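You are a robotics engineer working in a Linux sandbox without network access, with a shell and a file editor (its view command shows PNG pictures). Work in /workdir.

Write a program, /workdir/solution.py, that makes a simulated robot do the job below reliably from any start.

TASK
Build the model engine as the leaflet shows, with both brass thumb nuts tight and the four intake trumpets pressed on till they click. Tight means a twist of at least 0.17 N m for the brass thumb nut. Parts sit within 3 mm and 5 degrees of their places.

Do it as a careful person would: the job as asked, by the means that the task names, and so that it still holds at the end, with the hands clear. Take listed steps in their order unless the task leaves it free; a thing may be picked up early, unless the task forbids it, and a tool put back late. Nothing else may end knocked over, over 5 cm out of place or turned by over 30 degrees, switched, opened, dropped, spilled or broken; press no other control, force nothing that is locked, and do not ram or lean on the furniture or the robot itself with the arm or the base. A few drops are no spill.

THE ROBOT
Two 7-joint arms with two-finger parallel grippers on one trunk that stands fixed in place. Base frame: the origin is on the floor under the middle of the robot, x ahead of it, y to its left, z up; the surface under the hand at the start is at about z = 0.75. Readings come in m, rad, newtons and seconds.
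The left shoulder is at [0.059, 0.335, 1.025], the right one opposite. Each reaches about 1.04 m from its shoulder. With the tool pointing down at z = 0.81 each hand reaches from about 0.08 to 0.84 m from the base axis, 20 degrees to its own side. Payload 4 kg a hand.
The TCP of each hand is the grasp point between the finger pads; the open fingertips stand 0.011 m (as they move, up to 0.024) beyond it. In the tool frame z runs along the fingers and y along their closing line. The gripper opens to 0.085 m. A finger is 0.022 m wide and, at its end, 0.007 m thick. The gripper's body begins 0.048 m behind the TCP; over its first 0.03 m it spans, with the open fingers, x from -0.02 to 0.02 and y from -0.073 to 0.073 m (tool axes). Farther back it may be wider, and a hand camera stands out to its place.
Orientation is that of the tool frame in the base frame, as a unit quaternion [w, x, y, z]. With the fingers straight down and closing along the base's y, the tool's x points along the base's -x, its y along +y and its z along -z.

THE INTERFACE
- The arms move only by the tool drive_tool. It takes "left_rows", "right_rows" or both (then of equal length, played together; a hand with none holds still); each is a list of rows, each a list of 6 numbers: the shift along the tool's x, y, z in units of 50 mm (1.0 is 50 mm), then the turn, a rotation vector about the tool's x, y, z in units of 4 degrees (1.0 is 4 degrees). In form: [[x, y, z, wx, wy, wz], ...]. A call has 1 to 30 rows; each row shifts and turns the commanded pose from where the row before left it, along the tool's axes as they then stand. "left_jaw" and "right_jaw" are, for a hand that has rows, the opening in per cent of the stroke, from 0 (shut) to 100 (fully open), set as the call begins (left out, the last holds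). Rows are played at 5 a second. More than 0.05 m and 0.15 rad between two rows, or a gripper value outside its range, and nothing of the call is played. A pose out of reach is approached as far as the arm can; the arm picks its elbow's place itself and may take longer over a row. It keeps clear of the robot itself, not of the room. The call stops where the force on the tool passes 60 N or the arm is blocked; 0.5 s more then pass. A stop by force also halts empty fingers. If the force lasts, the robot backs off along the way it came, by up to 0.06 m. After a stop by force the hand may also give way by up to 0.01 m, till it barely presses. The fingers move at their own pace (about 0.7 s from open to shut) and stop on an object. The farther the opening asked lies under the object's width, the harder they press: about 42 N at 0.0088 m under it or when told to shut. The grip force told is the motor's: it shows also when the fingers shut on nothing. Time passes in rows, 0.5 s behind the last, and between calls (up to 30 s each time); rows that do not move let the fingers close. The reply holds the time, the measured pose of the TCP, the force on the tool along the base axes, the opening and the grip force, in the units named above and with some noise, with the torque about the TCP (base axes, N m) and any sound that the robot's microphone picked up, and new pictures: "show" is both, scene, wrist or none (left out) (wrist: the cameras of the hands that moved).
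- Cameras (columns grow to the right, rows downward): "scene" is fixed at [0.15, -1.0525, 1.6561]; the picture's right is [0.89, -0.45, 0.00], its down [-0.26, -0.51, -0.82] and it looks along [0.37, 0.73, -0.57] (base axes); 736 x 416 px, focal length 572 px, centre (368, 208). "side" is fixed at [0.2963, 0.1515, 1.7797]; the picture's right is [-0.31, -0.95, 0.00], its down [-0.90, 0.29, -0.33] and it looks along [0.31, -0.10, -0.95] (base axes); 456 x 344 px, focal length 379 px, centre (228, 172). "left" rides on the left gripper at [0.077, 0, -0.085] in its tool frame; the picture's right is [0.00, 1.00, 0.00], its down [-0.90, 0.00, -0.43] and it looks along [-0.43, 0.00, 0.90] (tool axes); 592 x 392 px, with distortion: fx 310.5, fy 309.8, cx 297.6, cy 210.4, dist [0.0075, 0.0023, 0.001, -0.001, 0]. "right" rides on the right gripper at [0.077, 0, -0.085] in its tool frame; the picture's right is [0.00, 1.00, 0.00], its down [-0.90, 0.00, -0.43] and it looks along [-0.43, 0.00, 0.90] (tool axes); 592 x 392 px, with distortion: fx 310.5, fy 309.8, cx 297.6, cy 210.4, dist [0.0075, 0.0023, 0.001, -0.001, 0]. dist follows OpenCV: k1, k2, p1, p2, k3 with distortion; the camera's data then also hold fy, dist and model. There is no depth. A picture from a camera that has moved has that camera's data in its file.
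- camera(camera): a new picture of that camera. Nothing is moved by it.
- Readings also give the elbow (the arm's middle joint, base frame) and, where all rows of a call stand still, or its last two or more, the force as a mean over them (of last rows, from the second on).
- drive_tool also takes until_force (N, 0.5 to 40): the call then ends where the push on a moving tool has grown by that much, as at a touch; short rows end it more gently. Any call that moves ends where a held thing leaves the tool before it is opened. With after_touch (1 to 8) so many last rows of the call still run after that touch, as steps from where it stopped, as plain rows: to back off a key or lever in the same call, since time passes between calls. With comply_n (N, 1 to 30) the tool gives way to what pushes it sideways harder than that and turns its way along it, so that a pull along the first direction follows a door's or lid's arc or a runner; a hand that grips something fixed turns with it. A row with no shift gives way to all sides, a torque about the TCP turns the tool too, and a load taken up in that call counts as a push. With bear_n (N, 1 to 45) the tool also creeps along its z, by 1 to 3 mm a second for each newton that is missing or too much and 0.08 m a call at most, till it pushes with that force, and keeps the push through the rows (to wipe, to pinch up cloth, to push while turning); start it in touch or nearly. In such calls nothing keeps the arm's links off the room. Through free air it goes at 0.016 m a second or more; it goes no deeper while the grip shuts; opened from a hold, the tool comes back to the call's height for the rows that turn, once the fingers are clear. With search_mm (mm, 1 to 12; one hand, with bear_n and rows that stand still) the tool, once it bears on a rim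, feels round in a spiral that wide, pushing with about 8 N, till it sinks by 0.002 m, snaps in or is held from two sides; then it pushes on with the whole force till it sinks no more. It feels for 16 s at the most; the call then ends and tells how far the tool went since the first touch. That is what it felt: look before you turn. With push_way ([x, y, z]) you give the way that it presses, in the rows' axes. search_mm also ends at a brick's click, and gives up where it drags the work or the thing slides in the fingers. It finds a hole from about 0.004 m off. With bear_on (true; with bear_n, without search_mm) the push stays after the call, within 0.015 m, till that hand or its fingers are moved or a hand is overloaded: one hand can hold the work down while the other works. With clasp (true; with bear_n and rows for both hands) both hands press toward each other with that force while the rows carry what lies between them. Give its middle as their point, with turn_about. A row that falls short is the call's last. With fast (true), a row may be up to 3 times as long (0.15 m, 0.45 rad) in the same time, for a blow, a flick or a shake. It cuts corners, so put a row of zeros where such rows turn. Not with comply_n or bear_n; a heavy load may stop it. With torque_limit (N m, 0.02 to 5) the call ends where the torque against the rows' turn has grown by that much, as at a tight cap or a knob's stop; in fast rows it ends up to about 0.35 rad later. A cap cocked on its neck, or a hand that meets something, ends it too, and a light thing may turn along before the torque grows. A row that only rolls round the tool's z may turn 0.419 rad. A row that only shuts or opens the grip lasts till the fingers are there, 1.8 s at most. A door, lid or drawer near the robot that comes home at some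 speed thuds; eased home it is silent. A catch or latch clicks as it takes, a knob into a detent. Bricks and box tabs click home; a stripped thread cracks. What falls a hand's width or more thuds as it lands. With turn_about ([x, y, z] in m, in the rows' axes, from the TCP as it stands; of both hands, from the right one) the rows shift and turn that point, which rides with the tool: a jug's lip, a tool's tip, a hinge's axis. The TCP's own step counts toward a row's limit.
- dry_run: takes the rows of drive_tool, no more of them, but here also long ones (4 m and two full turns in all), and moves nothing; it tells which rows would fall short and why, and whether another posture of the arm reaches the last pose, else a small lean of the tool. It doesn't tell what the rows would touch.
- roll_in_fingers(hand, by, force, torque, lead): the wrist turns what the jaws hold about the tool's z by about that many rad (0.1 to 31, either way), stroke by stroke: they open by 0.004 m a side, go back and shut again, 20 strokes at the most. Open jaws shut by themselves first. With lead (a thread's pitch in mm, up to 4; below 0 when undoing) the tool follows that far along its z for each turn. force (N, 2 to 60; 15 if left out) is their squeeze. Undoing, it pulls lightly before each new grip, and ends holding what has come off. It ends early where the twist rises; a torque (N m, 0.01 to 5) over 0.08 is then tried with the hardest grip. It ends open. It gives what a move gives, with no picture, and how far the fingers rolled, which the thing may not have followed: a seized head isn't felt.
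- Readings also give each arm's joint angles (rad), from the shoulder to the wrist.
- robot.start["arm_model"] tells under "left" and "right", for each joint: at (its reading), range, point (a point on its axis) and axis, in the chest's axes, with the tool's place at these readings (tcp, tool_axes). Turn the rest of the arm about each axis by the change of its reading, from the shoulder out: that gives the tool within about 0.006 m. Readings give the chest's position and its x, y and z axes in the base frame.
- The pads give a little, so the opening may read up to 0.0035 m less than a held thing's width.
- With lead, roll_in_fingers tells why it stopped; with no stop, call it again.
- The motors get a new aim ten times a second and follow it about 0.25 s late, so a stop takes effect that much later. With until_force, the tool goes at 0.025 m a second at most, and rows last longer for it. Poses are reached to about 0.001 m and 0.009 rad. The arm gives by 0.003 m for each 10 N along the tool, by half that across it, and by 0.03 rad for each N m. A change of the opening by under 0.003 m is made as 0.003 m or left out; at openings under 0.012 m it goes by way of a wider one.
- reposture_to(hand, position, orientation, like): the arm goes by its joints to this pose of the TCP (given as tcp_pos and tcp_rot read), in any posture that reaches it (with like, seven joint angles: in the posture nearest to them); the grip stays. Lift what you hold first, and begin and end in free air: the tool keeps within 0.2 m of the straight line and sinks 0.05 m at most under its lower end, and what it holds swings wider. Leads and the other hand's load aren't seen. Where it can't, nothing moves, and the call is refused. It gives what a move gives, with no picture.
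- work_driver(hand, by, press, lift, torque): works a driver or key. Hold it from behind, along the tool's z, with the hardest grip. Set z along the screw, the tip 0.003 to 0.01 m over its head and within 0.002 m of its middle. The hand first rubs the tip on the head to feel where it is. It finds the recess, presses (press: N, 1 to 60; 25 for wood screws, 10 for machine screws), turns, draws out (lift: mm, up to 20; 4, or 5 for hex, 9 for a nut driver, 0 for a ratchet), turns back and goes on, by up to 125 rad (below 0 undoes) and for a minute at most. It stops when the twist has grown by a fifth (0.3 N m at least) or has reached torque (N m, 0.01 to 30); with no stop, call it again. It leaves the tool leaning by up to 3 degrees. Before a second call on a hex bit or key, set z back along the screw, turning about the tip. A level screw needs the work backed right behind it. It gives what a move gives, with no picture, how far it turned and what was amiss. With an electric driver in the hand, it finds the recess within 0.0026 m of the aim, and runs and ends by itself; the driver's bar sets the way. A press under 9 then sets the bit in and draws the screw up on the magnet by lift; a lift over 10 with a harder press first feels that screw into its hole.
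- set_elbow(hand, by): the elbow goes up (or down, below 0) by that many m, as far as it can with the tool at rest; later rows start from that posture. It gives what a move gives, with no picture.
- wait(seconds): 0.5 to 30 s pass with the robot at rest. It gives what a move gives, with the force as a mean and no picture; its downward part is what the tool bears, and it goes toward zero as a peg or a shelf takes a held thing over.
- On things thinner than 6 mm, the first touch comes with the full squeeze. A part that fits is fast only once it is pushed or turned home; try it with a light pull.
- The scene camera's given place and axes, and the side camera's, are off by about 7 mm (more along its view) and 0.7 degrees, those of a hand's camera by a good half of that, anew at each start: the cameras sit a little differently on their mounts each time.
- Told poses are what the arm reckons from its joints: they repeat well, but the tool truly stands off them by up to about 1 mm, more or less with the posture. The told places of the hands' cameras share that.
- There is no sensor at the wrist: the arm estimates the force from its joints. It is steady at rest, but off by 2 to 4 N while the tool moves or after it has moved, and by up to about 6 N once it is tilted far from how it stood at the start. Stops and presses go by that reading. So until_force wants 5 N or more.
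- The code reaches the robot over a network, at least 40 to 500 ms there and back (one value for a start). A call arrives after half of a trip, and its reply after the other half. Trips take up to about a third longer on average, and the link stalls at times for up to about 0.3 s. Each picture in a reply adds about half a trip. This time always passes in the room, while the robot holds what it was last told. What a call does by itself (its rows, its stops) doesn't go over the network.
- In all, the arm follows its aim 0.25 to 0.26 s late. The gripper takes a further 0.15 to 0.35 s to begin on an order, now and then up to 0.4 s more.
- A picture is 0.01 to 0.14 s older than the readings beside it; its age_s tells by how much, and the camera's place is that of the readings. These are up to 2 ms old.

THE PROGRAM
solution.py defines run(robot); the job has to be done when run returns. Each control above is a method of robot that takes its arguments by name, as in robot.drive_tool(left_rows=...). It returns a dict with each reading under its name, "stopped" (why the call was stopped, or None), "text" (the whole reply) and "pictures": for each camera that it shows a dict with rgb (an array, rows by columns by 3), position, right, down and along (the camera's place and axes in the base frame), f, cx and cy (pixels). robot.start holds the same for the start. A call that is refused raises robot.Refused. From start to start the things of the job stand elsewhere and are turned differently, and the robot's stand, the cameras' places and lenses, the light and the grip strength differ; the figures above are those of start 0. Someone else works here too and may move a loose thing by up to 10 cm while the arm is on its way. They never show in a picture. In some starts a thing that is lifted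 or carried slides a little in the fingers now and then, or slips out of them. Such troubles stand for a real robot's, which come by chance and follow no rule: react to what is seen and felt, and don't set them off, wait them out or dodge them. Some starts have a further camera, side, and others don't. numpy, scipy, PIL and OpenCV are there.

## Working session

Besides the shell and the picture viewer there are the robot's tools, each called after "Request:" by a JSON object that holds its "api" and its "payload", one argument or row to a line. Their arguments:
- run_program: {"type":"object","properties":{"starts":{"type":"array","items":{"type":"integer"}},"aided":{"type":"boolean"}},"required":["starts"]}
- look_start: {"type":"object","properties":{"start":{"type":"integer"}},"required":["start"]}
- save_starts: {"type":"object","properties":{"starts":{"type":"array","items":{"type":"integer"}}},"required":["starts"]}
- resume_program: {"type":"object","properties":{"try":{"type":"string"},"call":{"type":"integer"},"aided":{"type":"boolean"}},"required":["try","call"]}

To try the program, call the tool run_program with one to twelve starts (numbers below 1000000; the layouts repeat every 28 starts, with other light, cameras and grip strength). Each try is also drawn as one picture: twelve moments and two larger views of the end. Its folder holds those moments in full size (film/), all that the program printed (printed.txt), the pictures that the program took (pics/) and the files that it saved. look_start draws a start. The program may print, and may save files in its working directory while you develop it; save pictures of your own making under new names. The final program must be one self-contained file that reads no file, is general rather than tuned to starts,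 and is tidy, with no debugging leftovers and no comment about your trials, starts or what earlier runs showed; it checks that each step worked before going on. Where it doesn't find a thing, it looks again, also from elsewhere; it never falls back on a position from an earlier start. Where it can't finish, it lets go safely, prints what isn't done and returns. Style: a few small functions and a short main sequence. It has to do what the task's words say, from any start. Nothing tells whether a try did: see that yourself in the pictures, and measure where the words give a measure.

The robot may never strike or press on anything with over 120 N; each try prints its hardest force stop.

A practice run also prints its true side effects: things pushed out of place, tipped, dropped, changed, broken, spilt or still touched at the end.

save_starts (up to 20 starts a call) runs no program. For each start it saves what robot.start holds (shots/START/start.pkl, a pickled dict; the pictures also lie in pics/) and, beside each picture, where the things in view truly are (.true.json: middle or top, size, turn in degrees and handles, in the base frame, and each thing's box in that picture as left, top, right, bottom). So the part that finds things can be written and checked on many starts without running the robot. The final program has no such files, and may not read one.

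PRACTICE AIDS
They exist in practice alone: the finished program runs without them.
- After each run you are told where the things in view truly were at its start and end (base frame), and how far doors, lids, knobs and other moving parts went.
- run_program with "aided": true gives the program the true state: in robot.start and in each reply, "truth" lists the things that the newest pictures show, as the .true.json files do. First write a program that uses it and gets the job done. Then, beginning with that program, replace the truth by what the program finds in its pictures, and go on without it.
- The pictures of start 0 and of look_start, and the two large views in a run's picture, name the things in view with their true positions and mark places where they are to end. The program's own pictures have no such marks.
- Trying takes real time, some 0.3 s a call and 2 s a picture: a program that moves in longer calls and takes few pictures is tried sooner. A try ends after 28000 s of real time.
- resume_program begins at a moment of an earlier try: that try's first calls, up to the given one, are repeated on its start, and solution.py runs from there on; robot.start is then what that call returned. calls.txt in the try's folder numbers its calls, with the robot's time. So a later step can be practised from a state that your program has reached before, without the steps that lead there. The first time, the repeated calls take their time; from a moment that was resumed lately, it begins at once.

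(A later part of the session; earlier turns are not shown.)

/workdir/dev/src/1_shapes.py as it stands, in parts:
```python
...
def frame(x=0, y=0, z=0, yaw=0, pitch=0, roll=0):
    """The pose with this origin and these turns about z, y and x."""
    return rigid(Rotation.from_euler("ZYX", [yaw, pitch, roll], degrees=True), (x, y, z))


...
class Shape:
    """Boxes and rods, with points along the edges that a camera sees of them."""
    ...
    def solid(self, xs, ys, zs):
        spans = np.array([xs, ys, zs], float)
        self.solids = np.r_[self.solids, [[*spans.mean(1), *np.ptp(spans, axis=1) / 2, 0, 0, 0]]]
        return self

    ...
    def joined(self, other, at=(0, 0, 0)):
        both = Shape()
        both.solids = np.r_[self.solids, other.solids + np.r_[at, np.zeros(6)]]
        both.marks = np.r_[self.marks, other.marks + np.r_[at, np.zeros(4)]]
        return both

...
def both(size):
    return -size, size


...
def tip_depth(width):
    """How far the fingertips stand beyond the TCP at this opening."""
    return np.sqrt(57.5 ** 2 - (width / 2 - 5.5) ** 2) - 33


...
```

```bash
cd /workdir; ls; ls dev dev/src; cat dev/src/1_shapes.py
```

```text
dev
pics
runs
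shots
solution.py
start0
view
dev:
__pycache__
build.py
cal0.pkl
engine.py
ex.py
fit0.py
m_2.py
m_3.py
m_4.py
m_all.py
m_case.py
mont.py
src
t_cal.py
truthtab.py
tv.py

dev/src:
1_shapes.py
2_vision.py
"""Builds the model engine of the leaflet with two arms and their hand cameras.

Lengths are in mm and angles in degrees; a pose is a 4 x 4 matrix. Every part is found
by fitting a wire model of it to the edges in the hand cameras' pictures.
"""
from dataclasses import dataclass, field
from functools import cached_property, lru_cache
from itertools import product

import cv2
import numpy as np
from numpy.linalg import inv, norm
from scipy.spatial.transform import Rotation

TABLE = 750.0
BENCH = (320, 940, -560, 560)  # x and y range in which parts are looked for
X, Y, Z = np.eye(3)


# ---------------------------------------------------------------- poses

def frame(x=0, y=0, z=0, yaw=0, pitch=0, roll=0):
    """The pose with this origin and these turns about z, y and x."""
    return rigid(Rotation.from_euler("ZYX", [yaw, pitch, roll], degrees=True), (x, y, z))


def rigid(rotation, origin):
    pose = np.eye(4)
    pose[:3, :3], pose[:3, 3] = rotation.as_matrix(), origin
    return pose


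def nudge(step):
    """The pose of a small step: three shifts and a rotation vector."""
    return rigid(Rotation.from_rotvec(step[3:], degrees=True), step[:3])


def as_step(pose):
    return np.r_[pose[:3, 3], Rotation.from_matrix(pose[:3, :3]).as_rotvec(degrees=True)]


def shifted(pose, by):
    return frame(*by) @ pose


def moved(pose, points):
    return np.asarray(points) @ pose[:3, :3].T + pose[:3, 3]


def heading(vector):
    return np.degrees(np.arctan2(vector[1], vector[0]))


def apart(a, b):
    return norm(a[:3, 3] - b[:3, 3])


# ---------------------------------------------------------------- wire models

class Shape:
    """Boxes and rods, with points along the edges that a camera sees of them."""

    def __init__(self, pitch=3.0):
        self.pitch = pitch
        self.solids = np.zeros((0, 9))  # centre, half size, 1 for each axis across a rod
        self.marks = np.zeros((0, 7))   # point, direction, radius if it is a rod's side

    def line(self, a, b, radius=0.0):
        a, way = np.array(a, float), np.subtract(b, a)
        count = max(2, round(norm(way) / self.pitch))
        points = a + np.outer((np.arange(count) + 0.5) / count, way)
        self.marks = np.r_[self.marks, np.c_[points, [[*way / norm(way), radius]] * count]]
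        return self

    def outline(self, xs, ys, z):
        for x, y in zip(xs, ys):
            self.line((x, ys[0], z), (x, ys[1], z)).line((xs[0], y, z), (xs[1], y, z))
        return self

    def ring(self, centre, radius, axis=Z):
        count = max(12, round(8 * radius / self.pitch))
        angle = (np.arange(count)[:, None] + 0.5) * 2 * np.pi / count
        out = np.cos(angle) * np.roll(axis, 1) + np.sin(angle) * np.roll(axis, 2)
        marks = np.c_[centre + radius * out, np.cross(axis, out), np.zeros(count)]
        self.marks = np.r_[self.marks, marks]
        return self

    def solid(self, xs, ys, zs):
        spans = np.array([xs, ys, zs], float)
        self.solids = np.r_[self.solids, [[*spans.mean(1), *np.ptp(spans, axis=1) / 2, 0, 0, 0]]]
        return self

    def box(self, xs, ys, zs):
        for x, y in product(xs, ys):
            self.line((x, y, zs[0]), (x, y, zs[1]))
        return self.solid(xs, ys, zs).outline(xs, ys, zs[0]).outline(xs, ys, zs[1])

    def rod(self, radius, span, axis=Z, at=(0, 0, 0), rims=(0, 1)):
        ends = at + np.outer(span, axis)
        half = radius * (1 - axis) + axis * np.ptp(span) / 2
        self.solids = np.r_[self.solids, [[*ends.mean(0), *half, *1 - axis]]]
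        for rim in rims:
            self.ring(ends[rim], radius, axis)
        return self.line(*ends, radius).line(*ends, -radius)

    def joined(self, other, at=(0, 0, 0)):
        both = Shape()
        both.solids = np.r_[self.solids, other.solids + np.r_[at, np.zeros(6)]]
        both.marks = np.r_[self.marks, other.marks + np.r_[at, np.zeros(4)]]
        return both

    def edges(self, eye):
        """Points and directions of the edges that are in sight from the eye."""
        points, ways, radius = self.marks[:, :3], self.marks[:, 3:6], self.marks[:, 6:]
        out = eye - points
        out -= ways * (out * ways).sum(1, keepdims=True)
        far = norm(out, axis=1, keepdims=True) + 1e-9
        lean = np.clip(radius / far, -1, 1)
        points = points + radius * (out * lean + np.cross(ways, out) * np.sqrt(1 - lean ** 2)) / far
        seen = (abs(lean[:, 0]) < 0.9) & ~self.hides(points, eye)
        return points[seen], ways[seen]

    def hides(self, points, eye):
        """Whether the line from each point to the eye runs through a solid."""
        centre, half, across = np.split(self.solids, 3, axis=1)
        half = half - 0.3
        start, way = points[:, None] - centre, (eye - points)[:, None] + 1e-9
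        first, last = (-half * np.sign(way) - start) / way, (half * np.sign(way) - start) / way
        a, b = (way ** 2 * across).sum(2) + 1e-12, (way * start * across).sum(2)
        c = (start ** 2 * across).sum(2) - (half * across).max(1) ** 2
        root, is_rod = np.sqrt(np.maximum(b * b - a * c, 0)), across.any(1)
        first = np.maximum(first.max(2), np.where(is_rod, (-b - root) / a, 0))
        last = np.minimum(last.min(2), np.where(is_rod, (-b + root) / a, 1))
        return (np.maximum(first, 0) < np.minimum(last, 1)).any(1)

    def gap(self, points):
        """About how far each point is from the solids; below 0 inside."""
        centre, half, across = np.split(self.solids, 3, axis=1)
        off = abs(points[:, None] - centre)
        off = np.where(across, norm(off * across, axis=2, keepdims=True), off)
        return (off - half).max(2).min(1)

    @cached_property
    def skin(self):
        """Points spread over the solids' surfaces."""
        found = []
        for centre, half, across in self.solids.reshape(-1, 3, 3):
            steps = [np.linspace(-1, 1, 2 + int(min(h / 3, 1 + h / 8))) for h in half]
            unit = np.array([p for p in product(*steps) if np.abs(p).max() == 1])
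            reach = np.maximum(norm(unit * across, axis=1, keepdims=True), 1)
            found.append(centre + half * np.where(across, unit / reach, unit))
        return np.vstack(found)


def both(size):
    return -size, size


STUDS = ((-68, 10), (68, -10))
CYLINDERS = (-42, -14, 14, 42)
SPIGOT_ROW = -29
DECK, STUD_TOP = 43.0, 139.0


def crankcase():
    shape = Shape(4).solid(both(102), both(48), (1, 15)).outline(both(102), both(48), 15)
    shape.outline(both(102), both(48), 2).outline(both(35), (-43, -33), 15.3)
    shape.outline(both(78), both(21), 15.3).outline(both(56), both(15), DECK)
    for side in both(1):
        shape.solid(both(78), (15 * side, 21 * side), (15, DECK))
        shape.line((-78, 21 * side, DECK), (78, 21 * side, DECK))
        for end in both(1):
            shape.solid((56 * end, 78 * end), (4.2 * side, 21 * side), (15, DECK))
            shape.line((56 * end, 4.2 * side, DECK), (78 * end, 4.2 * side, DECK))
            shape.line((78 * end, 4.2 * side, DECK), (78 * end, 21 * side, DECK))
            shape.line((78 * end, 21 * side, 15), (78 * end, 21 * side, DECK))
    for x, y in STUDS:
        shape.rod(3, (DECK, STUD_TOP), at=(x, y, 0), rims=())
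    return shape


def slab(half_width, height):
    """What block, head and cover share: a bar with a hole for each stud."""
    shape = Shape().box(both(78), both(half_width), (0, height))
    for x, y in STUDS:
        shape.ring((x, y, height), 3.4)
    return shape


def block():
    shape = slab(17.6, 40)
    for x in CYLINDERS:
        shape.ring((x, 0, 40), 12.8)
    return shape


def head():
    shape = slab(17.6, 20).box(both(55), (-39, -17.6), (8, 20))
    for x, side in product(both(26), both(1)):
        shape.box((x - 3, x + 3), (3.8 * side, 9 * side), (20, 33))
    for x in CYLINDERS:
        shape.rod(5, (20, 26.5), at=(x, SPIGOT_ROW, 0), rims=(0,)).ring((x, SPIGOT_ROW, 27.5), 4)
    return shape


def cover():
    return slab(16.5, 24)


def crankshaft():
    shape = Shape().rod(3.9, (-80, -51), X, rims=()).rod(3.9, (51, 80), X, rims=())
    for x, side in product(CYLINDERS, both(6.5)):
        shape.rod(11.5, (x + side - 2.5, x + side + 2.5), X)
    return shape.rod(16.9, (80.9, 88), X).rod(10, (-86.6, -81.1), X)


def camshaft():
    shape = Shape(2).rod(3, both(51), X)
    for x, side in product((7, 17.5, 34.5, 46), both(1)):
        shape.rod(5.3, (x * side - 3, x * side + 3), X)
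    return shape


def liner():
    return Shape(2).rod(9.9, (0, 25), rims=(0,)).rod(12, (25, 28), rims=(1,)).ring(28 * Z, 7.9)


def thumb_nut():
    return Shape(2).rod(12.4, (5, 14), rims=(0,)).ring(15 * Z, 11.85).ring(15 * Z, 3.2)


def trumpet():
    shape = Shape(2).rod(9.2, (0, 3)).rod(7.1, (3, 34), rims=()).rod(11, (41, 42), rims=(1,))
    shape.solid(both(6), both(6), (34, 41))
    return shape


def tip_depth(width):
    """How far the fingertips stand beyond the TCP at this opening."""
    return np.sqrt(57.5 ** 2 - (width / 2 - 5.5) ** 2) - 33


@lru_cache
def hand_shape(width):
    """Fingers, gripper body, camera and wrist, in the tool's frame."""
    shape, tip = Shape(), tip_depth(width)
    for side in both(1):
        for half, thick, near, far in ((11, 7.5, 0, 10), (11, 12, 10, 34), (15, 28, 34, 62)):
            shape.solid(both(half), (side * width / 2, side * (width / 2 + thick)), (tip - far, tip - near))
    shape.solid(both(20), both(63 + width / 8), (-100, -48)).solid((-62, 38), both(38), (-140, -76))
    shape.solid((62, 102), both(14), (-114, -78)).solid((-46, 74), both(47), (-240, -140))
    return shape


def pad_edges(width):
    """The edges of the finger pads that the hand's own camera sees."""
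    shape, tip = Shape(2), tip_depth(width)
    for side in both(1):
        y = side * width / 2
        shape.line((-11, y, tip - 34), (-11, y, tip - 4)).line((-8, y, tip), (8, y, tip))
        shape.line((11, y + 1.55 * side, tip - 32), (11, y + 1.55 * side, tip - 4))
        shape.line((10.4, y + side, tip - 0.6), (10.4, y + 6 * side, tip - 0.6))
    return shape
```

```bash
cd /workdir; cat dev/src/2_vision.py; cat dev/tv.py; cat dev/t_cal.py; cat dev/build.py; cat dev/ex.py; cat solution.py
```

```text
# ---------------------------------------------------------------- seeing

MOUNT = frame(77, 0, -84.3, pitch=-25.5) @ frame(yaw=90)  # a hand camera in its tool's frame
ON_TABLE = (20, 20, 0.3, 0.05, 0.05, 20)  # how far a fit may shift and turn a thing, per axis


def grain(image):
    """Edge directions as complex numbers of the doubled angle, of length near 1 on a clear edge."""
    shade = cv2.GaussianBlur(np.log(image + 15), (0, 0), 0.8)
    gx, gy = (cv2.Sobel(shade, -1, dx, 1 - dx, scale=1 / 8) for dx in (1, 0))
    xx, yy, xy = (cv2.transform(a * b, np.ones((1, 3))) for a, b in ((gx, gx), (gy, gy), (gx, gy)))
    return (xx - yy + 2j * xy) / (xx + yy + 0.004)


class View:
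    """One picture of a hand camera, with the place it was taken from."""

    def __init__(self, picture, hand):
        self.hand, self.width = hand, hand.width
        self.lens = np.array([[picture["f"], 0, picture["cx"]],
                              [0, picture.get("fy", picture["f"]), picture["cy"]], [0, 0, 1]])
        bent = np.array(picture.get("dist", np.zeros(5)), float)
        self.image = cv2.undistort(picture["rgb"].astype(np.float32), self.lens, bent)
        axes = np.c_[picture["right"], picture["down"], picture["along"]]
        self.tool = rigid(Rotation.from_matrix(axes), 1000 * np.array(picture["position"])) @ inv(MOUNT)
        self.blockers = [(hand_shape(round(self.width)), self.tool)]

    @property
    def camera(self):
        return self.tool @ self.hand.mount

    @cached_property
    def grain(self):
        return grain(self.image)

    def pixels(self, points):
        """Where points of the camera's frame show."""
        return points[..., :2] / np.maximum(points[..., 2:], 1) * self.lens.diagonal()[:2] + self.lens[:2, 2]

    def shows(self, points, others=()):
        """Which points of the base frame lie in the picture with nothing in front of them."""
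        spots = self.pixels(moved(inv(self.camera), points))
        seen = ((spots > 6) & (spots < np.subtract(self.image.shape[1::-1], 7))).all(1)
        for shape, pose in [*self.blockers, *others]:
            back = inv(pose)
            seen[seen] = ~shape.hides(moved(back, points[seen]), moved(back, self.camera[:3, 3]))
        return seen

    def edges(self, shape, pose, others=()):
        points, ways = shape.edges(moved(inv(pose), self.camera[:3, 3]))
        seen = self.shows(moved(pose, points), others)
        return points[seen], ways[seen]

    def trace(self, edges, pose):
        """The pixels of model edges and the unit vectors across them."""
        to_camera = inv(self.camera) @ pose
        spots = self.pixels(moved(to_camera, edges[0]))
        along = self.pixels(moved(to_camera, edges[0] + 0.1 * edges[1])) - spots
        return spots, along[:, ::-1] * (1, -1) / (norm(along, axis=1, keepdims=True) + 1e-9)

    def sample(self, spots, image=None):
        spots = spots.astype(np.float32)
        return cv2.remap(self.image if image is None else image, spots[..., 0], spots[..., 1],
                         cv2.INTER_CUBIC, borderMode=cv2.BORDER_REPLICATE)

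    def agreement(self, edges, pose):
        """For each model edge point, how well the picture's edges run along it: -1 to 1."""
        spots, across = self.trace(edges, pose)
        column, row = np.clip(np.rint(spots), 0, np.subtract(self.image.shape[1::-1], 1)).astype(int).T
        return (self.grain[row, column] * (across @ (1, -1j)) ** 2).real

    def measure(self, edges, pose, reach):
        """Pixels from each model edge point to the picture's edge, their weights, and
        how each point's pixel follows a step of the thing."""
        spots, across = self.trace(edges, pose)
        steps = np.arange(-reach - 1, reach + 1.1, 0.5)
        strip = spots[:, None] + steps[:, None] * across[:, None]
        colour = sum(self.sample(strip + k * across[:, None, ::-1] * (1, -1)) for k in (-1, 0, 1)) / 3
        slope = norm(colour[:, 2:] - colour[:, :-2], axis=2)
        peaks = (slope[:, 1:-1] >= slope[:, :-2]) & (slope[:, 1:-1] > slope[:, 2:])
        liking = peaks * np.sqrt(slope[:, 1:-1]) * np.exp(-(steps[2:-2] / reach) ** 2)
        best, rows = liking.argmax(1), np.arange(len(spots))
        before, peak, after = (slope[rows, best + k] for k in range(3))
        miss = steps[best + 2] + 0.25 * (before - after) / np.minimum(before - 2 * peak + after, -1e-6)
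        weight = peaks.any(1) * np.clip((peak - 3) / 17, 0, 1)
        to_camera = inv(self.camera) @ pose
        points, gain = moved(to_camera, edges[0]), across * self.lens.diagonal()[:2]
        pull = np.c_[gain, -(gain * points[:, :2]).sum(1) / points[:, 2]] / points[:, 2:] @ to_camera[:3, :3]
        return np.where(weight > 0, miss, 0), weight, np.c_[pull, np.radians(np.cross(edges[0], pull))]


def solve(miss, weight, slopes, reach, stiffness, drift):
    """The step that best explains the misses, outliers aside, against a spring to the first guess."""
    step = np.zeros(len(stiffness))
    for _ in range(6):
        trust = weight / (1 + ((miss - slopes @ step) / (0.2 * reach)) ** 2) / 4
        firmness = slopes.T @ (trust[:, None] * slopes) + stiffness
        step = np.linalg.solve(firmness, slopes.T @ (trust * miss) - stiffness @ drift)
    return step, firmness


def sightings(shape, pose, views, others=()):
    found = [(view, view.edges(shape, pose, others)) for view in views]
    return [(view, edges) for view, edges in found if len(edges[0]) > 5]


def match(seen, pose):
    """How well the pictures bear out a thing at this pose: about 0 for not at all, at most 1."""
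    values = np.concatenate([view.agreement(edges, pose) for view, edges in seen] + [np.zeros(10)])
    return values.mean()


def fit(shape, guess, views, play=ON_TABLE, others=(), reaches=(5, 3, 2, 2), axes=None):
    """The pose near the guess at which the model's edges lie on the pictures', and its match.
    The play is about the given axes; without them, about the guess's own."""
    pose = guess
    basis = np.kron(np.eye(2), np.eye(3) if axes is None else guess[:3, :3].T @ axes[:3, :3])
    stiffness = basis @ np.diag(np.power(play, -2.0)) @ basis.T
    for turn, reach in enumerate(reaches):
        if turn in (0, 2):
            seen = sightings(shape, pose, views, others)
        if not seen:
            return guess, 0.0
        parts = map(np.concatenate, zip(*[view.measure(edges, pose, reach) for view, edges in seen]))
        pose = pose @ nudge(solve(*parts, reach, stiffness, as_step(inv(guess) @ pose))[0])
    return pose, match(seen, pose)


def calibrate(hand, views, shape=None, pose=None, reaches=(3, 2, 2, 2)):
    """Fits the camera's mount to the hand's own fingers and, if given, to a thing on the table."""
    stiffness = np.diag(np.power([20.0, 20, 20, 2, 2, 2, 20, 20, 3, 0.1, 0.1, 20], -2))
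    for reach in reaches:
        rows = []
        for view in views:
            marks = pad_edges(view.width).marks
            targets = [((marks[:, :3], marks[:, 3:6]), view.tool, 0)]
            targets += [(edges, pose, 1) for _, edges in sightings(shape, pose, [view])] if shape else []
            for edges, place, is_free in targets:
                miss, weight, slopes = view.measure(edges, place, reach)
                link = inv(view.camera) @ place
                pull, twist = slopes[:, :3] @ link[:3, :3].T, slopes[:, 3:] @ link[:3, :3].T
                twist = twist + np.radians(np.cross(link[:3, 3], pull))
                rows.append((miss, weight, np.c_[-pull, -twist, is_free * slopes]))
        drift = np.r_[as_step(inv(MOUNT) @ hand.mount), np.zeros(6)]
        step = solve(*map(np.concatenate, zip(*rows)), reach, stiffness, drift)[0]
        hand.mount = hand.mount @ nudge(step[:6])
        pose = pose @ nudge(step[6:]) if shape else None
    return pose


def find_mount(hand, views):
    """A first calibration from the fingers alone, wherever the camera sits on its mount."""
    pads = [(view, np.split(pad_edges(view.width).marks[::2, :6], 2, axis=1)) for view in views]

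    def rating(mount):
        hand.mount = mount
        return np.mean([view.agreement(edges, view.tool).mean() for view, edges in pads])

    def refined(mount):
        hand.mount = mount
        calibrate(hand, views, reaches=(6, 4, 3, 2, 2))
        return hand.mount

    shifts = product(np.arange(-10, 10.1, 1.25), np.arange(-10, 10.1, 2.5), np.arange(-12, 12.1, 4))
    mounts = sorted((MOUNT @ frame(*shift) for shift in shifts), key=rating)
    hand.mount = max(map(refined, mounts[-8:]), key=rating)


class PlanView:
    """Several views laid over each other at any height, to search a stretch of the table."""
    CELL, LAYER, WAYS = 1.5, 5, 8

    def __init__(self, views, area):
        self.views, self.corner = views, np.array(area[::2], float)
        self.size = tuple(int(np.ptp(span) / self.CELL) for span in (area[:2], area[2:]))
        self.layers = {}

    @cached_property
    def masks(self):
        """For each view, a small picture of how much each pixel counts."""
        masks = []
        for view in self.views:
            columns, rows = np.meshgrid(*(np.arange(0, n, 4) for n in view.image.shape[1::-1]))
            rays = np.c_[columns.ravel(), rows.ravel(), np.ones(rows.size)] @ inv(view.lens).T
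            free = view.shows(moved(view.camera, 180 * rays)).reshape(rows.shape)
            steep = np.maximum(-rays @ view.camera[2, :3] / norm(rays, axis=1), 0).reshape(rows.shape)
            masks.append((cv2.erode(free.astype(np.uint8), np.ones((3, 3))) * steep ** 2).astype(np.float32))
        return masks

    def layer(self, index):
        """For each edge direction, a map of the edges at this height."""
        if index not in self.layers:
            total, count = np.zeros(self.size[::-1], np.complex64), np.full(self.size[::-1], 0.1, np.float32)
            plane = np.array([[self.CELL, 0, self.corner[0]], [0, self.CELL, self.corner[1]],
                              [0, 0, TABLE + index * self.LAYER], [0, 0, 1]])
            for view, mask in zip(self.views, self.masks):
                warp = view.lens @ inv(view.camera)[:3] @ plane
                weight = cv2.warpPerspective(mask, np.diag([0.25, 0.25, 1]) @ warp, self.size,
                                             flags=cv2.WARP_INVERSE_MAP)
                x, y, w, h = cv2.boundingRect((weight > 0).astype(np.uint8))
                if w > 4 and h > 4:
                    flat = cv2.warpPerspective(view.image, warp @ [[1, 0, x], [0, 1, y], [0, 0, 1]], (w, h),
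                                               flags=cv2.WARP_INVERSE_MAP | cv2.INTER_LINEAR)
                    total[y:y + h, x:x + w] += grain(flat) * weight[y:y + h, x:x + w]
                    count += weight
            turns = np.exp(-2j * np.pi * np.arange(self.WAYS) / self.WAYS)
            self.layers[index] = [np.pad((total / count * turn).real.astype(np.float32), 80) for turn in turns]
        return self.layers[index]

    def search(self, shape, lie, yaws, count):
        """The likeliest poses of a thing that lies so on the table, turned by one of the yaws."""
        points, ways = shape.edges(moved(inv(lie), 1e4 * Z))
        points, ways = moved(lie, points), ways @ lie[:3, :3].T
        flat = np.flatnonzero((abs(ways[:, 2]) < 0.5) & (points[:, 2] > 4) & (points[:, 2] < 50))
        flat = flat[np.linspace(0, len(flat) - 1, min(len(flat), 110)).astype(int)]
        layers = [self.layer(round(z / self.LAYER)) for z in points[flat, 2]]
        best, best_yaw = np.full(self.size[::-1], -1, np.float32), np.zeros(self.size[::-1])
        for yaw in yaws:
            cells = np.rint(moved(frame(yaw=yaw), points[flat])[:, :2] / self.CELL).astype(int) + 80
            bins = np.rint((heading(ways[flat].T) + yaw + 90) * self.WAYS / 180).astype(int) % self.WAYS
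            score = np.zeros_like(best)
            for layer, way, (x, y) in zip(layers, bins, cells):
                score += layer[way][y:y + self.size[1], x:x + self.size[0]]
            best_yaw[score > best] = yaw
            best = np.maximum(best, score)
        rows, columns = np.nonzero(best == cv2.dilate(best, np.ones((7, 7))))
        return [frame(*self.corner + self.CELL * np.r_[columns[i], rows[i]], TABLE, best_yaw[rows[i], columns[i]]) @ lie
                for i in np.argsort(-best[rows, columns])[:count]]
"""offline helpers"""
import pickle,glob,time,sys,os
exec(open('/workdir/dev/build.py').read())
from engine import *
import engine as E
from mont import montage,label
class FH:
    def __init__(s,name): s.name=name; s.mount=MOUNT.copy(); s.width=85
def load(f):
    D=pickle.load(open(f,'rb')); H={h:FH(h) for h in ('left','right')}; V=[]
    for s in D['shots']:
        H[s['hand']].width=s['w']*1000; V.append(View(s['pic'],H[s['hand']]))
    return H,V,D['truth']
def files(): return sorted(glob.glob('/workdir/runs/*/survey.pkl'))
def draw(view,items,sc=2,crop=True,others=()):
    im=cv2.resize(np.clip(view.image,0,255).astype(np.uint8)[:,:,::-1],None,fx=sc,fy=sc,interpolation=cv2.INTER_CUBIC); A=[]
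    for k,(shape,pose) in enumerate(items):
        e=view.edges(shape,pose,others) if len(shape.solids) else (shape.marks[:,:3],shape.marks[:,3:6])
        if not len(e[0]): continue
        uv=view.trace(e,pose)[0]; A.append(uv)
        for u in uv: cv2.circle(im,(int((u[0]*sc+(sc-1)/2)*8),int((u[1]*sc+(sc-1)/2)*8)),7,[(0,255,0),(255,0,255),(255,255,0)][k%3],-1,cv2.LINE_AA,3)
    if crop and A:
        A=np.vstack(A); lo=np.maximum(A.min(0)*sc-30,0).astype(int); hi=(A.max(0)*sc+30).astype(int); im=im[lo[1]:hi[1],lo[0]:hi[0]]
    return np.ascontiguousarray(im[::-1,::-1])
def show(ims,cols,w=1600,name='a'):
    im=montage(ims,cols); f=min(1,w/im.shape[1],1400/im.shape[0]); cv2.imwrite(f'/workdir/view/{name}.png',cv2.resize(im,None,fx=f,fy=f,interpolation=cv2.INTER_AREA))
np.set_printoptions(precision=2,suppress=True,linewidth=200)
from tv import *
case=crankcase()
for f in files():
    H,V,T=load(f); c=T[0]; out=f.split('/')[-2]
    for h in H.values():
        vs=[v for v in V if v.hand is h]; t=time.time(); find_mount(h,vs); m0=h.mount.copy(); t=time.time()-t
        g=frame(c['centre'][0]*1000,c['centre'][1]*1000,TABLE,c['yaw'])
        p,s=fit(case,g,vs,reaches=(8,5,3,2,2)); p=calibrate(h,vs,case,p)
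        print(out,h.name[0],'%.1fs'%t,as_step(inv(MOUNT)@m0),'d',as_step(inv(m0)@h.mount),'case',as_step(inv(g)@p)[[0,1,2,5]],round(s,2))
import glob
open('/workdir/dev/engine.py','w').write(''.join(open(f).read() for f in sorted(glob.glob('/workdir/dev/src/*.py'))))
import numpy as np, pickle, os, sys, cv2
from scipy.spatial.transform import Rotation as Rot
def pose(r,h):
    q=r[h+'_tcp_rot']; return np.array(r[h+'_tcp_pos'],float), Rot.from_quat([q[1],q[2],q[3],q[0]]).as_matrix()
DOWN=np.diag([-1.,1,-1])
def Rz(a): return Rot.from_euler('z',a,degrees=True).as_matrix()
def Ry(a): return Rot.from_euler('y',a,degrees=True).as_matrix()
def Rx(a): return Rot.from_euler('x',a,degrees=True).as_matrix()
class B:
    def __init__(s,robot): s.r=robot; s.last=dict(robot.start); s.shots=[]; s.verbose=True
    def go(s,h,p,R,step=0.04,**kw):
        p0,R0=pose(s.last,h); p=np.array(p,float)
        rv=Rot.from_matrix(R0.T@R).as_rotvec()
        n=int(max(1,np.ceil(np.linalg.norm(p-p0)/step),np.ceil(np.linalg.norm(rv)/0.13)))
        rows=[]
        for i in range(n):
            Ri=R0@Rot.from_rotvec(rv*i/n).as_matrix()
            rows.append(list(Ri.T@(p-p0)/n/0.05)+list(np.degrees(rv/n)/4))
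        for i in range(0,n,30):
            s.last=s.r.drive_tool(**{h+'_rows':[[float(x) for x in r] for r in rows[i:i+30]]},**kw)
        p1,R1=pose(s.last,h)
        if s.verbose: print(h,'n',n,'t',s.last['t'],'p',np.round(p1,4),'err',np.round((p1-p)*1000,1),np.round(np.degrees(Rot.from_matrix(R1@R.T).as_rotvec()),2),s.last['stopped'],s.last[h+'_joint angles'],s.last[h+'_wrist_force'],s.last[h+'_gripper_width'])
    def shot(s,h,tag):
        r=s.r.camera(camera=h)
        s.shots.append(dict(tag=tag,hand=h,pic=r['pictures'][h],pose=pose(s.last,h) if h in('left','right') else None,truth=r.get('truth')))
        return r
    def save(s): pickle.dump(s.shots,open('shots.pkl','wb'))
import sys; sys.path.insert(0,'/workdir/dev')
from ex import *
def rows(last,h,p,R,n):
    p0,R0=pose(last,h); rv=Rot.from_matrix(R0.T@R).as_rotvec()
    return [[float(x) for x in list((R0@Rot.from_rotvec(rv*i/n).as_matrix()).T@(np.array(p)-p0)/n/0.05)+list(np.degrees(rv/n)/4)] for i in range(n)]
def run(robot):
    last=robot.start; shots=[]
    for x,y,z,tilt,jaw in ((.43,.36,.97,0,100),(.43,.10,.97,0,20),(.56,.10,.965,0,100),(.68,.10,.96,12,55),(.68,.36,.96,12,100),(.56,.36,.965,0,20)):
        R=Ry(-tilt)@DOWN
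        last=robot.drive_tool(left_rows=rows(last,'left',[x,y,z],R,8),right_rows=rows(last,'right',[x,y-.46,z],R,8),left_jaw=jaw,right_jaw=jaw,show='wrist')
        for h in ('left','right'):
            shots.append(dict(hand=h,pic=last['pictures'][h],pose=pose(last,h),w=last[h+'_gripper_width'],truth=last.get('truth'),q=last[h+'_joint angles']))
        if last['stopped']: print(last['stopped'])
    pickle.dump(dict(shots=shots,truth=robot.start['truth']),open('survey.pkl','wb'))
```

```bash
cd /workdir/dev; python - <<'E'
import re
s=open('src/1_shapes.py').read()
old=s[s.index('@lru_cache\ndef hand_shape'):s.index('def pad_edges')]
new='''@lru_cache
def gripper_shape(width):
    """Fingers and gripper body, in the tool's frame."""
    shape, tip = Shape(), tip_depth(width)
    for side in both(1):
        for half, thick, near, far in ((11, 7.5, 0, 10), (11, 12, 10, 34), (15, 28, 34, 62)):
            shape.solid(both(half), (side * width / 2, side * (width / 2 + thick)), (tip - far, tip - near))
    return shape.solid(both(20), both(63 + width / 8), (-100, -48))


@lru_cache
def hand_shape(width):
    """The gripper with the camera and the wrist behind it."""
    shape = Shape().solid((-62, 38), both(38), (-140, -76)).solid((62, 102), both(14), (-114, -78))
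    return shape.solid((-46, 74), both(47), (-240, -140)).joined(gripper_shape(width))


'''
s=s.replace(old,new); open('src/1_shapes.py','w').write(s)
s=open('src/2_vision.py').read()
s=s.replace("self.blockers = [(hand_shape(","self.blockers = [(gripper_shape(")
open('src/2_vision.py','w').write(s)
E
python t_cal.py
```

```text
006_start0 l 0.5s [ 3.99  2.64 -7.03  0.05 -0.45  0.27] d [ 0.12 -0.17  0.11 -0.08 -0.06 -0.01] case [-0.54  1.19  0.07 -0.26] 0.79
006_start0 r 0.5s [-1.15  2.48  4.99 -0.05  0.26  0.19] d [-0.07 -0.14  0.08 -0.07  0.01 -0.08] case [-0.31 -1.01  0.62 -0.36] 0.8
007_start1 l 0.5s [-1.03  0.51 -3.11 -0.01  0.23 -0.02] d [-0.03  0.01 -0.14 -0.04 -0.03 -0.13] case [0.32 0.39 0.27 0.07] 0.71
007_start1 r 0.5s [ 6.92  2.02 -1.55 -0.4  -0.21  0.04] d [-0.28  0.   -0.11 -0.04  0.12 -0.04] case [ 0.22  0.99 -1.21 -0.03] 0.8
007_start13 l 0.5s [-2.58 -0.87 -1.59 -0.39  0.13 -0.31] d [ 0.3   0.06  0.    0.05 -0.11  0.08] case [0.11 0.72 0.47 0.44] 0.78
007_start13 r 0.5s [ 3.23  2.54 -5.77  0.1   0.06  0.28] d [ 0.46 -0.58 -0.01 -0.37 -0.17  0.13] case [-1.74 -0.1  -0.03  0.37] 0.77
007_start15 l 0.5s [ 3.23  4.57 -1.31 -0.55  0.3  -0.2 ] d [-0.39  0.56 -0.19  0.31  0.16 -0.07] case [-0.98 -0.28 -0.26 -0.29] 0.8
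007_start15 r 0.5s [ 2.37 -0.79 -4.12 -0.14  0.82 -0.09] d [ 0.08 -0.16  0.06 -0.09  0.    0.11] case [ 1.37 -0.36  0.59 -0.48] 0.79
007_start17 l 0.5s [ 2.91 -1.55 -6.78  0.12 -0.3   0.34] d [-0.2  -0.02 -0.02 -0.01  0.06 -0.1 ] case [-0.55 -0.2  -0.38  0.39] 0.81
007_start17 r 0.5s [-1.26  1.65 -1.25 -0.02  0.15 -0.2 ] d [ 0.17  0.09 -0.07  0.03 -0.06  0.07] case [ 0.3  -1.43 -0.19  0.22] 0.76
007_start2 l 0.5s [ 0.36  0.27  0.96 -0.38 -0.29  0.46] d [-0.38 -0.08  0.02 -0.04  0.12 -0.18] case [-0.35 -0.02 -0.16  0.02] 0.83
007_start2 r 0.5s [-2.73  2.25 -6.9  -0.14  0.11  0.3 ] d [ 0.05 -0.42  0.12 -0.22 -0.02 -0.  ] case [ 0.27  0.49  0.28 -0.13] 0.83
007_start20 l 0.5s [ 0.06 -4.74  3.99 -0.07 -0.43 -0.03] d [ 0.01  0.03 -0.01  0.02 -0.02 -0.02] case [ 0.34 -0.38  0.56 -0.1 ] 0.8
007_start20 r 0.5s [-0.41  0.44 -0.22  0.03  0.05 -0.22] d [ 0.17 -0.31  0.08 -0.18 -0.06  0.06] case [ 1.23 -0.48  0.32 -0.18] 0.79
007_start23 l 0.5s [ 2.69 -1.6  -1.83 -0.06  0.18  0.31] d [-0.36 -0.21  0.06 -0.11  0.15 -0.07] case [-0.5  -0.09  0.06  0.28] 0.85
007_start23 r 0.5s [ 2.29 -0.86  0.88 -0.15  0.38  0.48] d [ 0.04 -0.16  0.06 -0.09 -0.02  0.01] case [-0.07 -0.28  0.27  0.23] 0.7
007_start25 l 0.5s [ 0.54 -0.53 -4.07 -0.39 -0.11  0.12] d [ 0.16  0.33 -0.19  0.15 -0.07  0.  ] case [-0.41 -0.09 -0.15  0.43] 0.81
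007_start25 r 0.5s [ 1.26  4.07  3.27  0.18 -0.1   0.35] d [-0.03  0.21 -0.22  0.08 -0.02 -0.11] case [-0.43 -0.15  0.83  0.58] 0.82
007_start26 l 0.5s [-1.49  0.1  -5.44 -0.13  0.23  0.01] d [-0.19  0.06 -0.    0.03  0.03 -0.17] case [-1.2   0.13 -0.1   0.23] 0.77
007_start26 r 0.5s [ 1.12 -1.81  3.62 -0.01  0.06  0.3 ] d [-0.06  0.32 -0.12  0.18  0.03 -0.01] case [-0.99 -0.55 -0.06  0.09] 0.78
007_start27 l 0.5s [-3.1   5.03  8.86 -0.03  0.07 -0.01] d [-0.45  0.14 -0.08  0.05  0.14 -0.25] case [ 0.47  0.21 -0.29  0.69] 0.75
007_start27 r 0.5s [ 1.64 -0.56 -8.07 -0.22  0.29  0.22] d [ 0.15  0.1  -0.08  0.04 -0.06  0.02] case [1.55 0.29 0.62 0.4 ] 0.77
007_start3 l 0.5s [-0.25  4.09  1.87  0.29  0.14  0.01] d [ 0.23 -0.01 -0.88 -0.31 -0.11  0.03] case [ 0.07  0.27 -0.05  0.04] 0.77
007_start3 r 0.5s [-1.79  2.85 -9.83 -0.27 -0.27  0.67] d [ 0.11  0.11 -0.05  0.06 -0.03  0.08] case [-1.44 -0.17  0.72  0.06] 0.79
007_start8 l 0.5s [-0.2  -0.99 -6.96  0.01 -0.02  0.44] d [-0.02  0.16 -0.07  0.08  0.   -0.02] case [-0.18  1.47 -0.16 -0.23] 0.82
007_start8 r 0.6s [-3.59 -4.38 -2.11  0.07  0.09  0.23] d [-0.02  0.01 -0.    0.01  0.01  0.01] case [-2.31  0.72 -0.1  -0.18] 0.76
```

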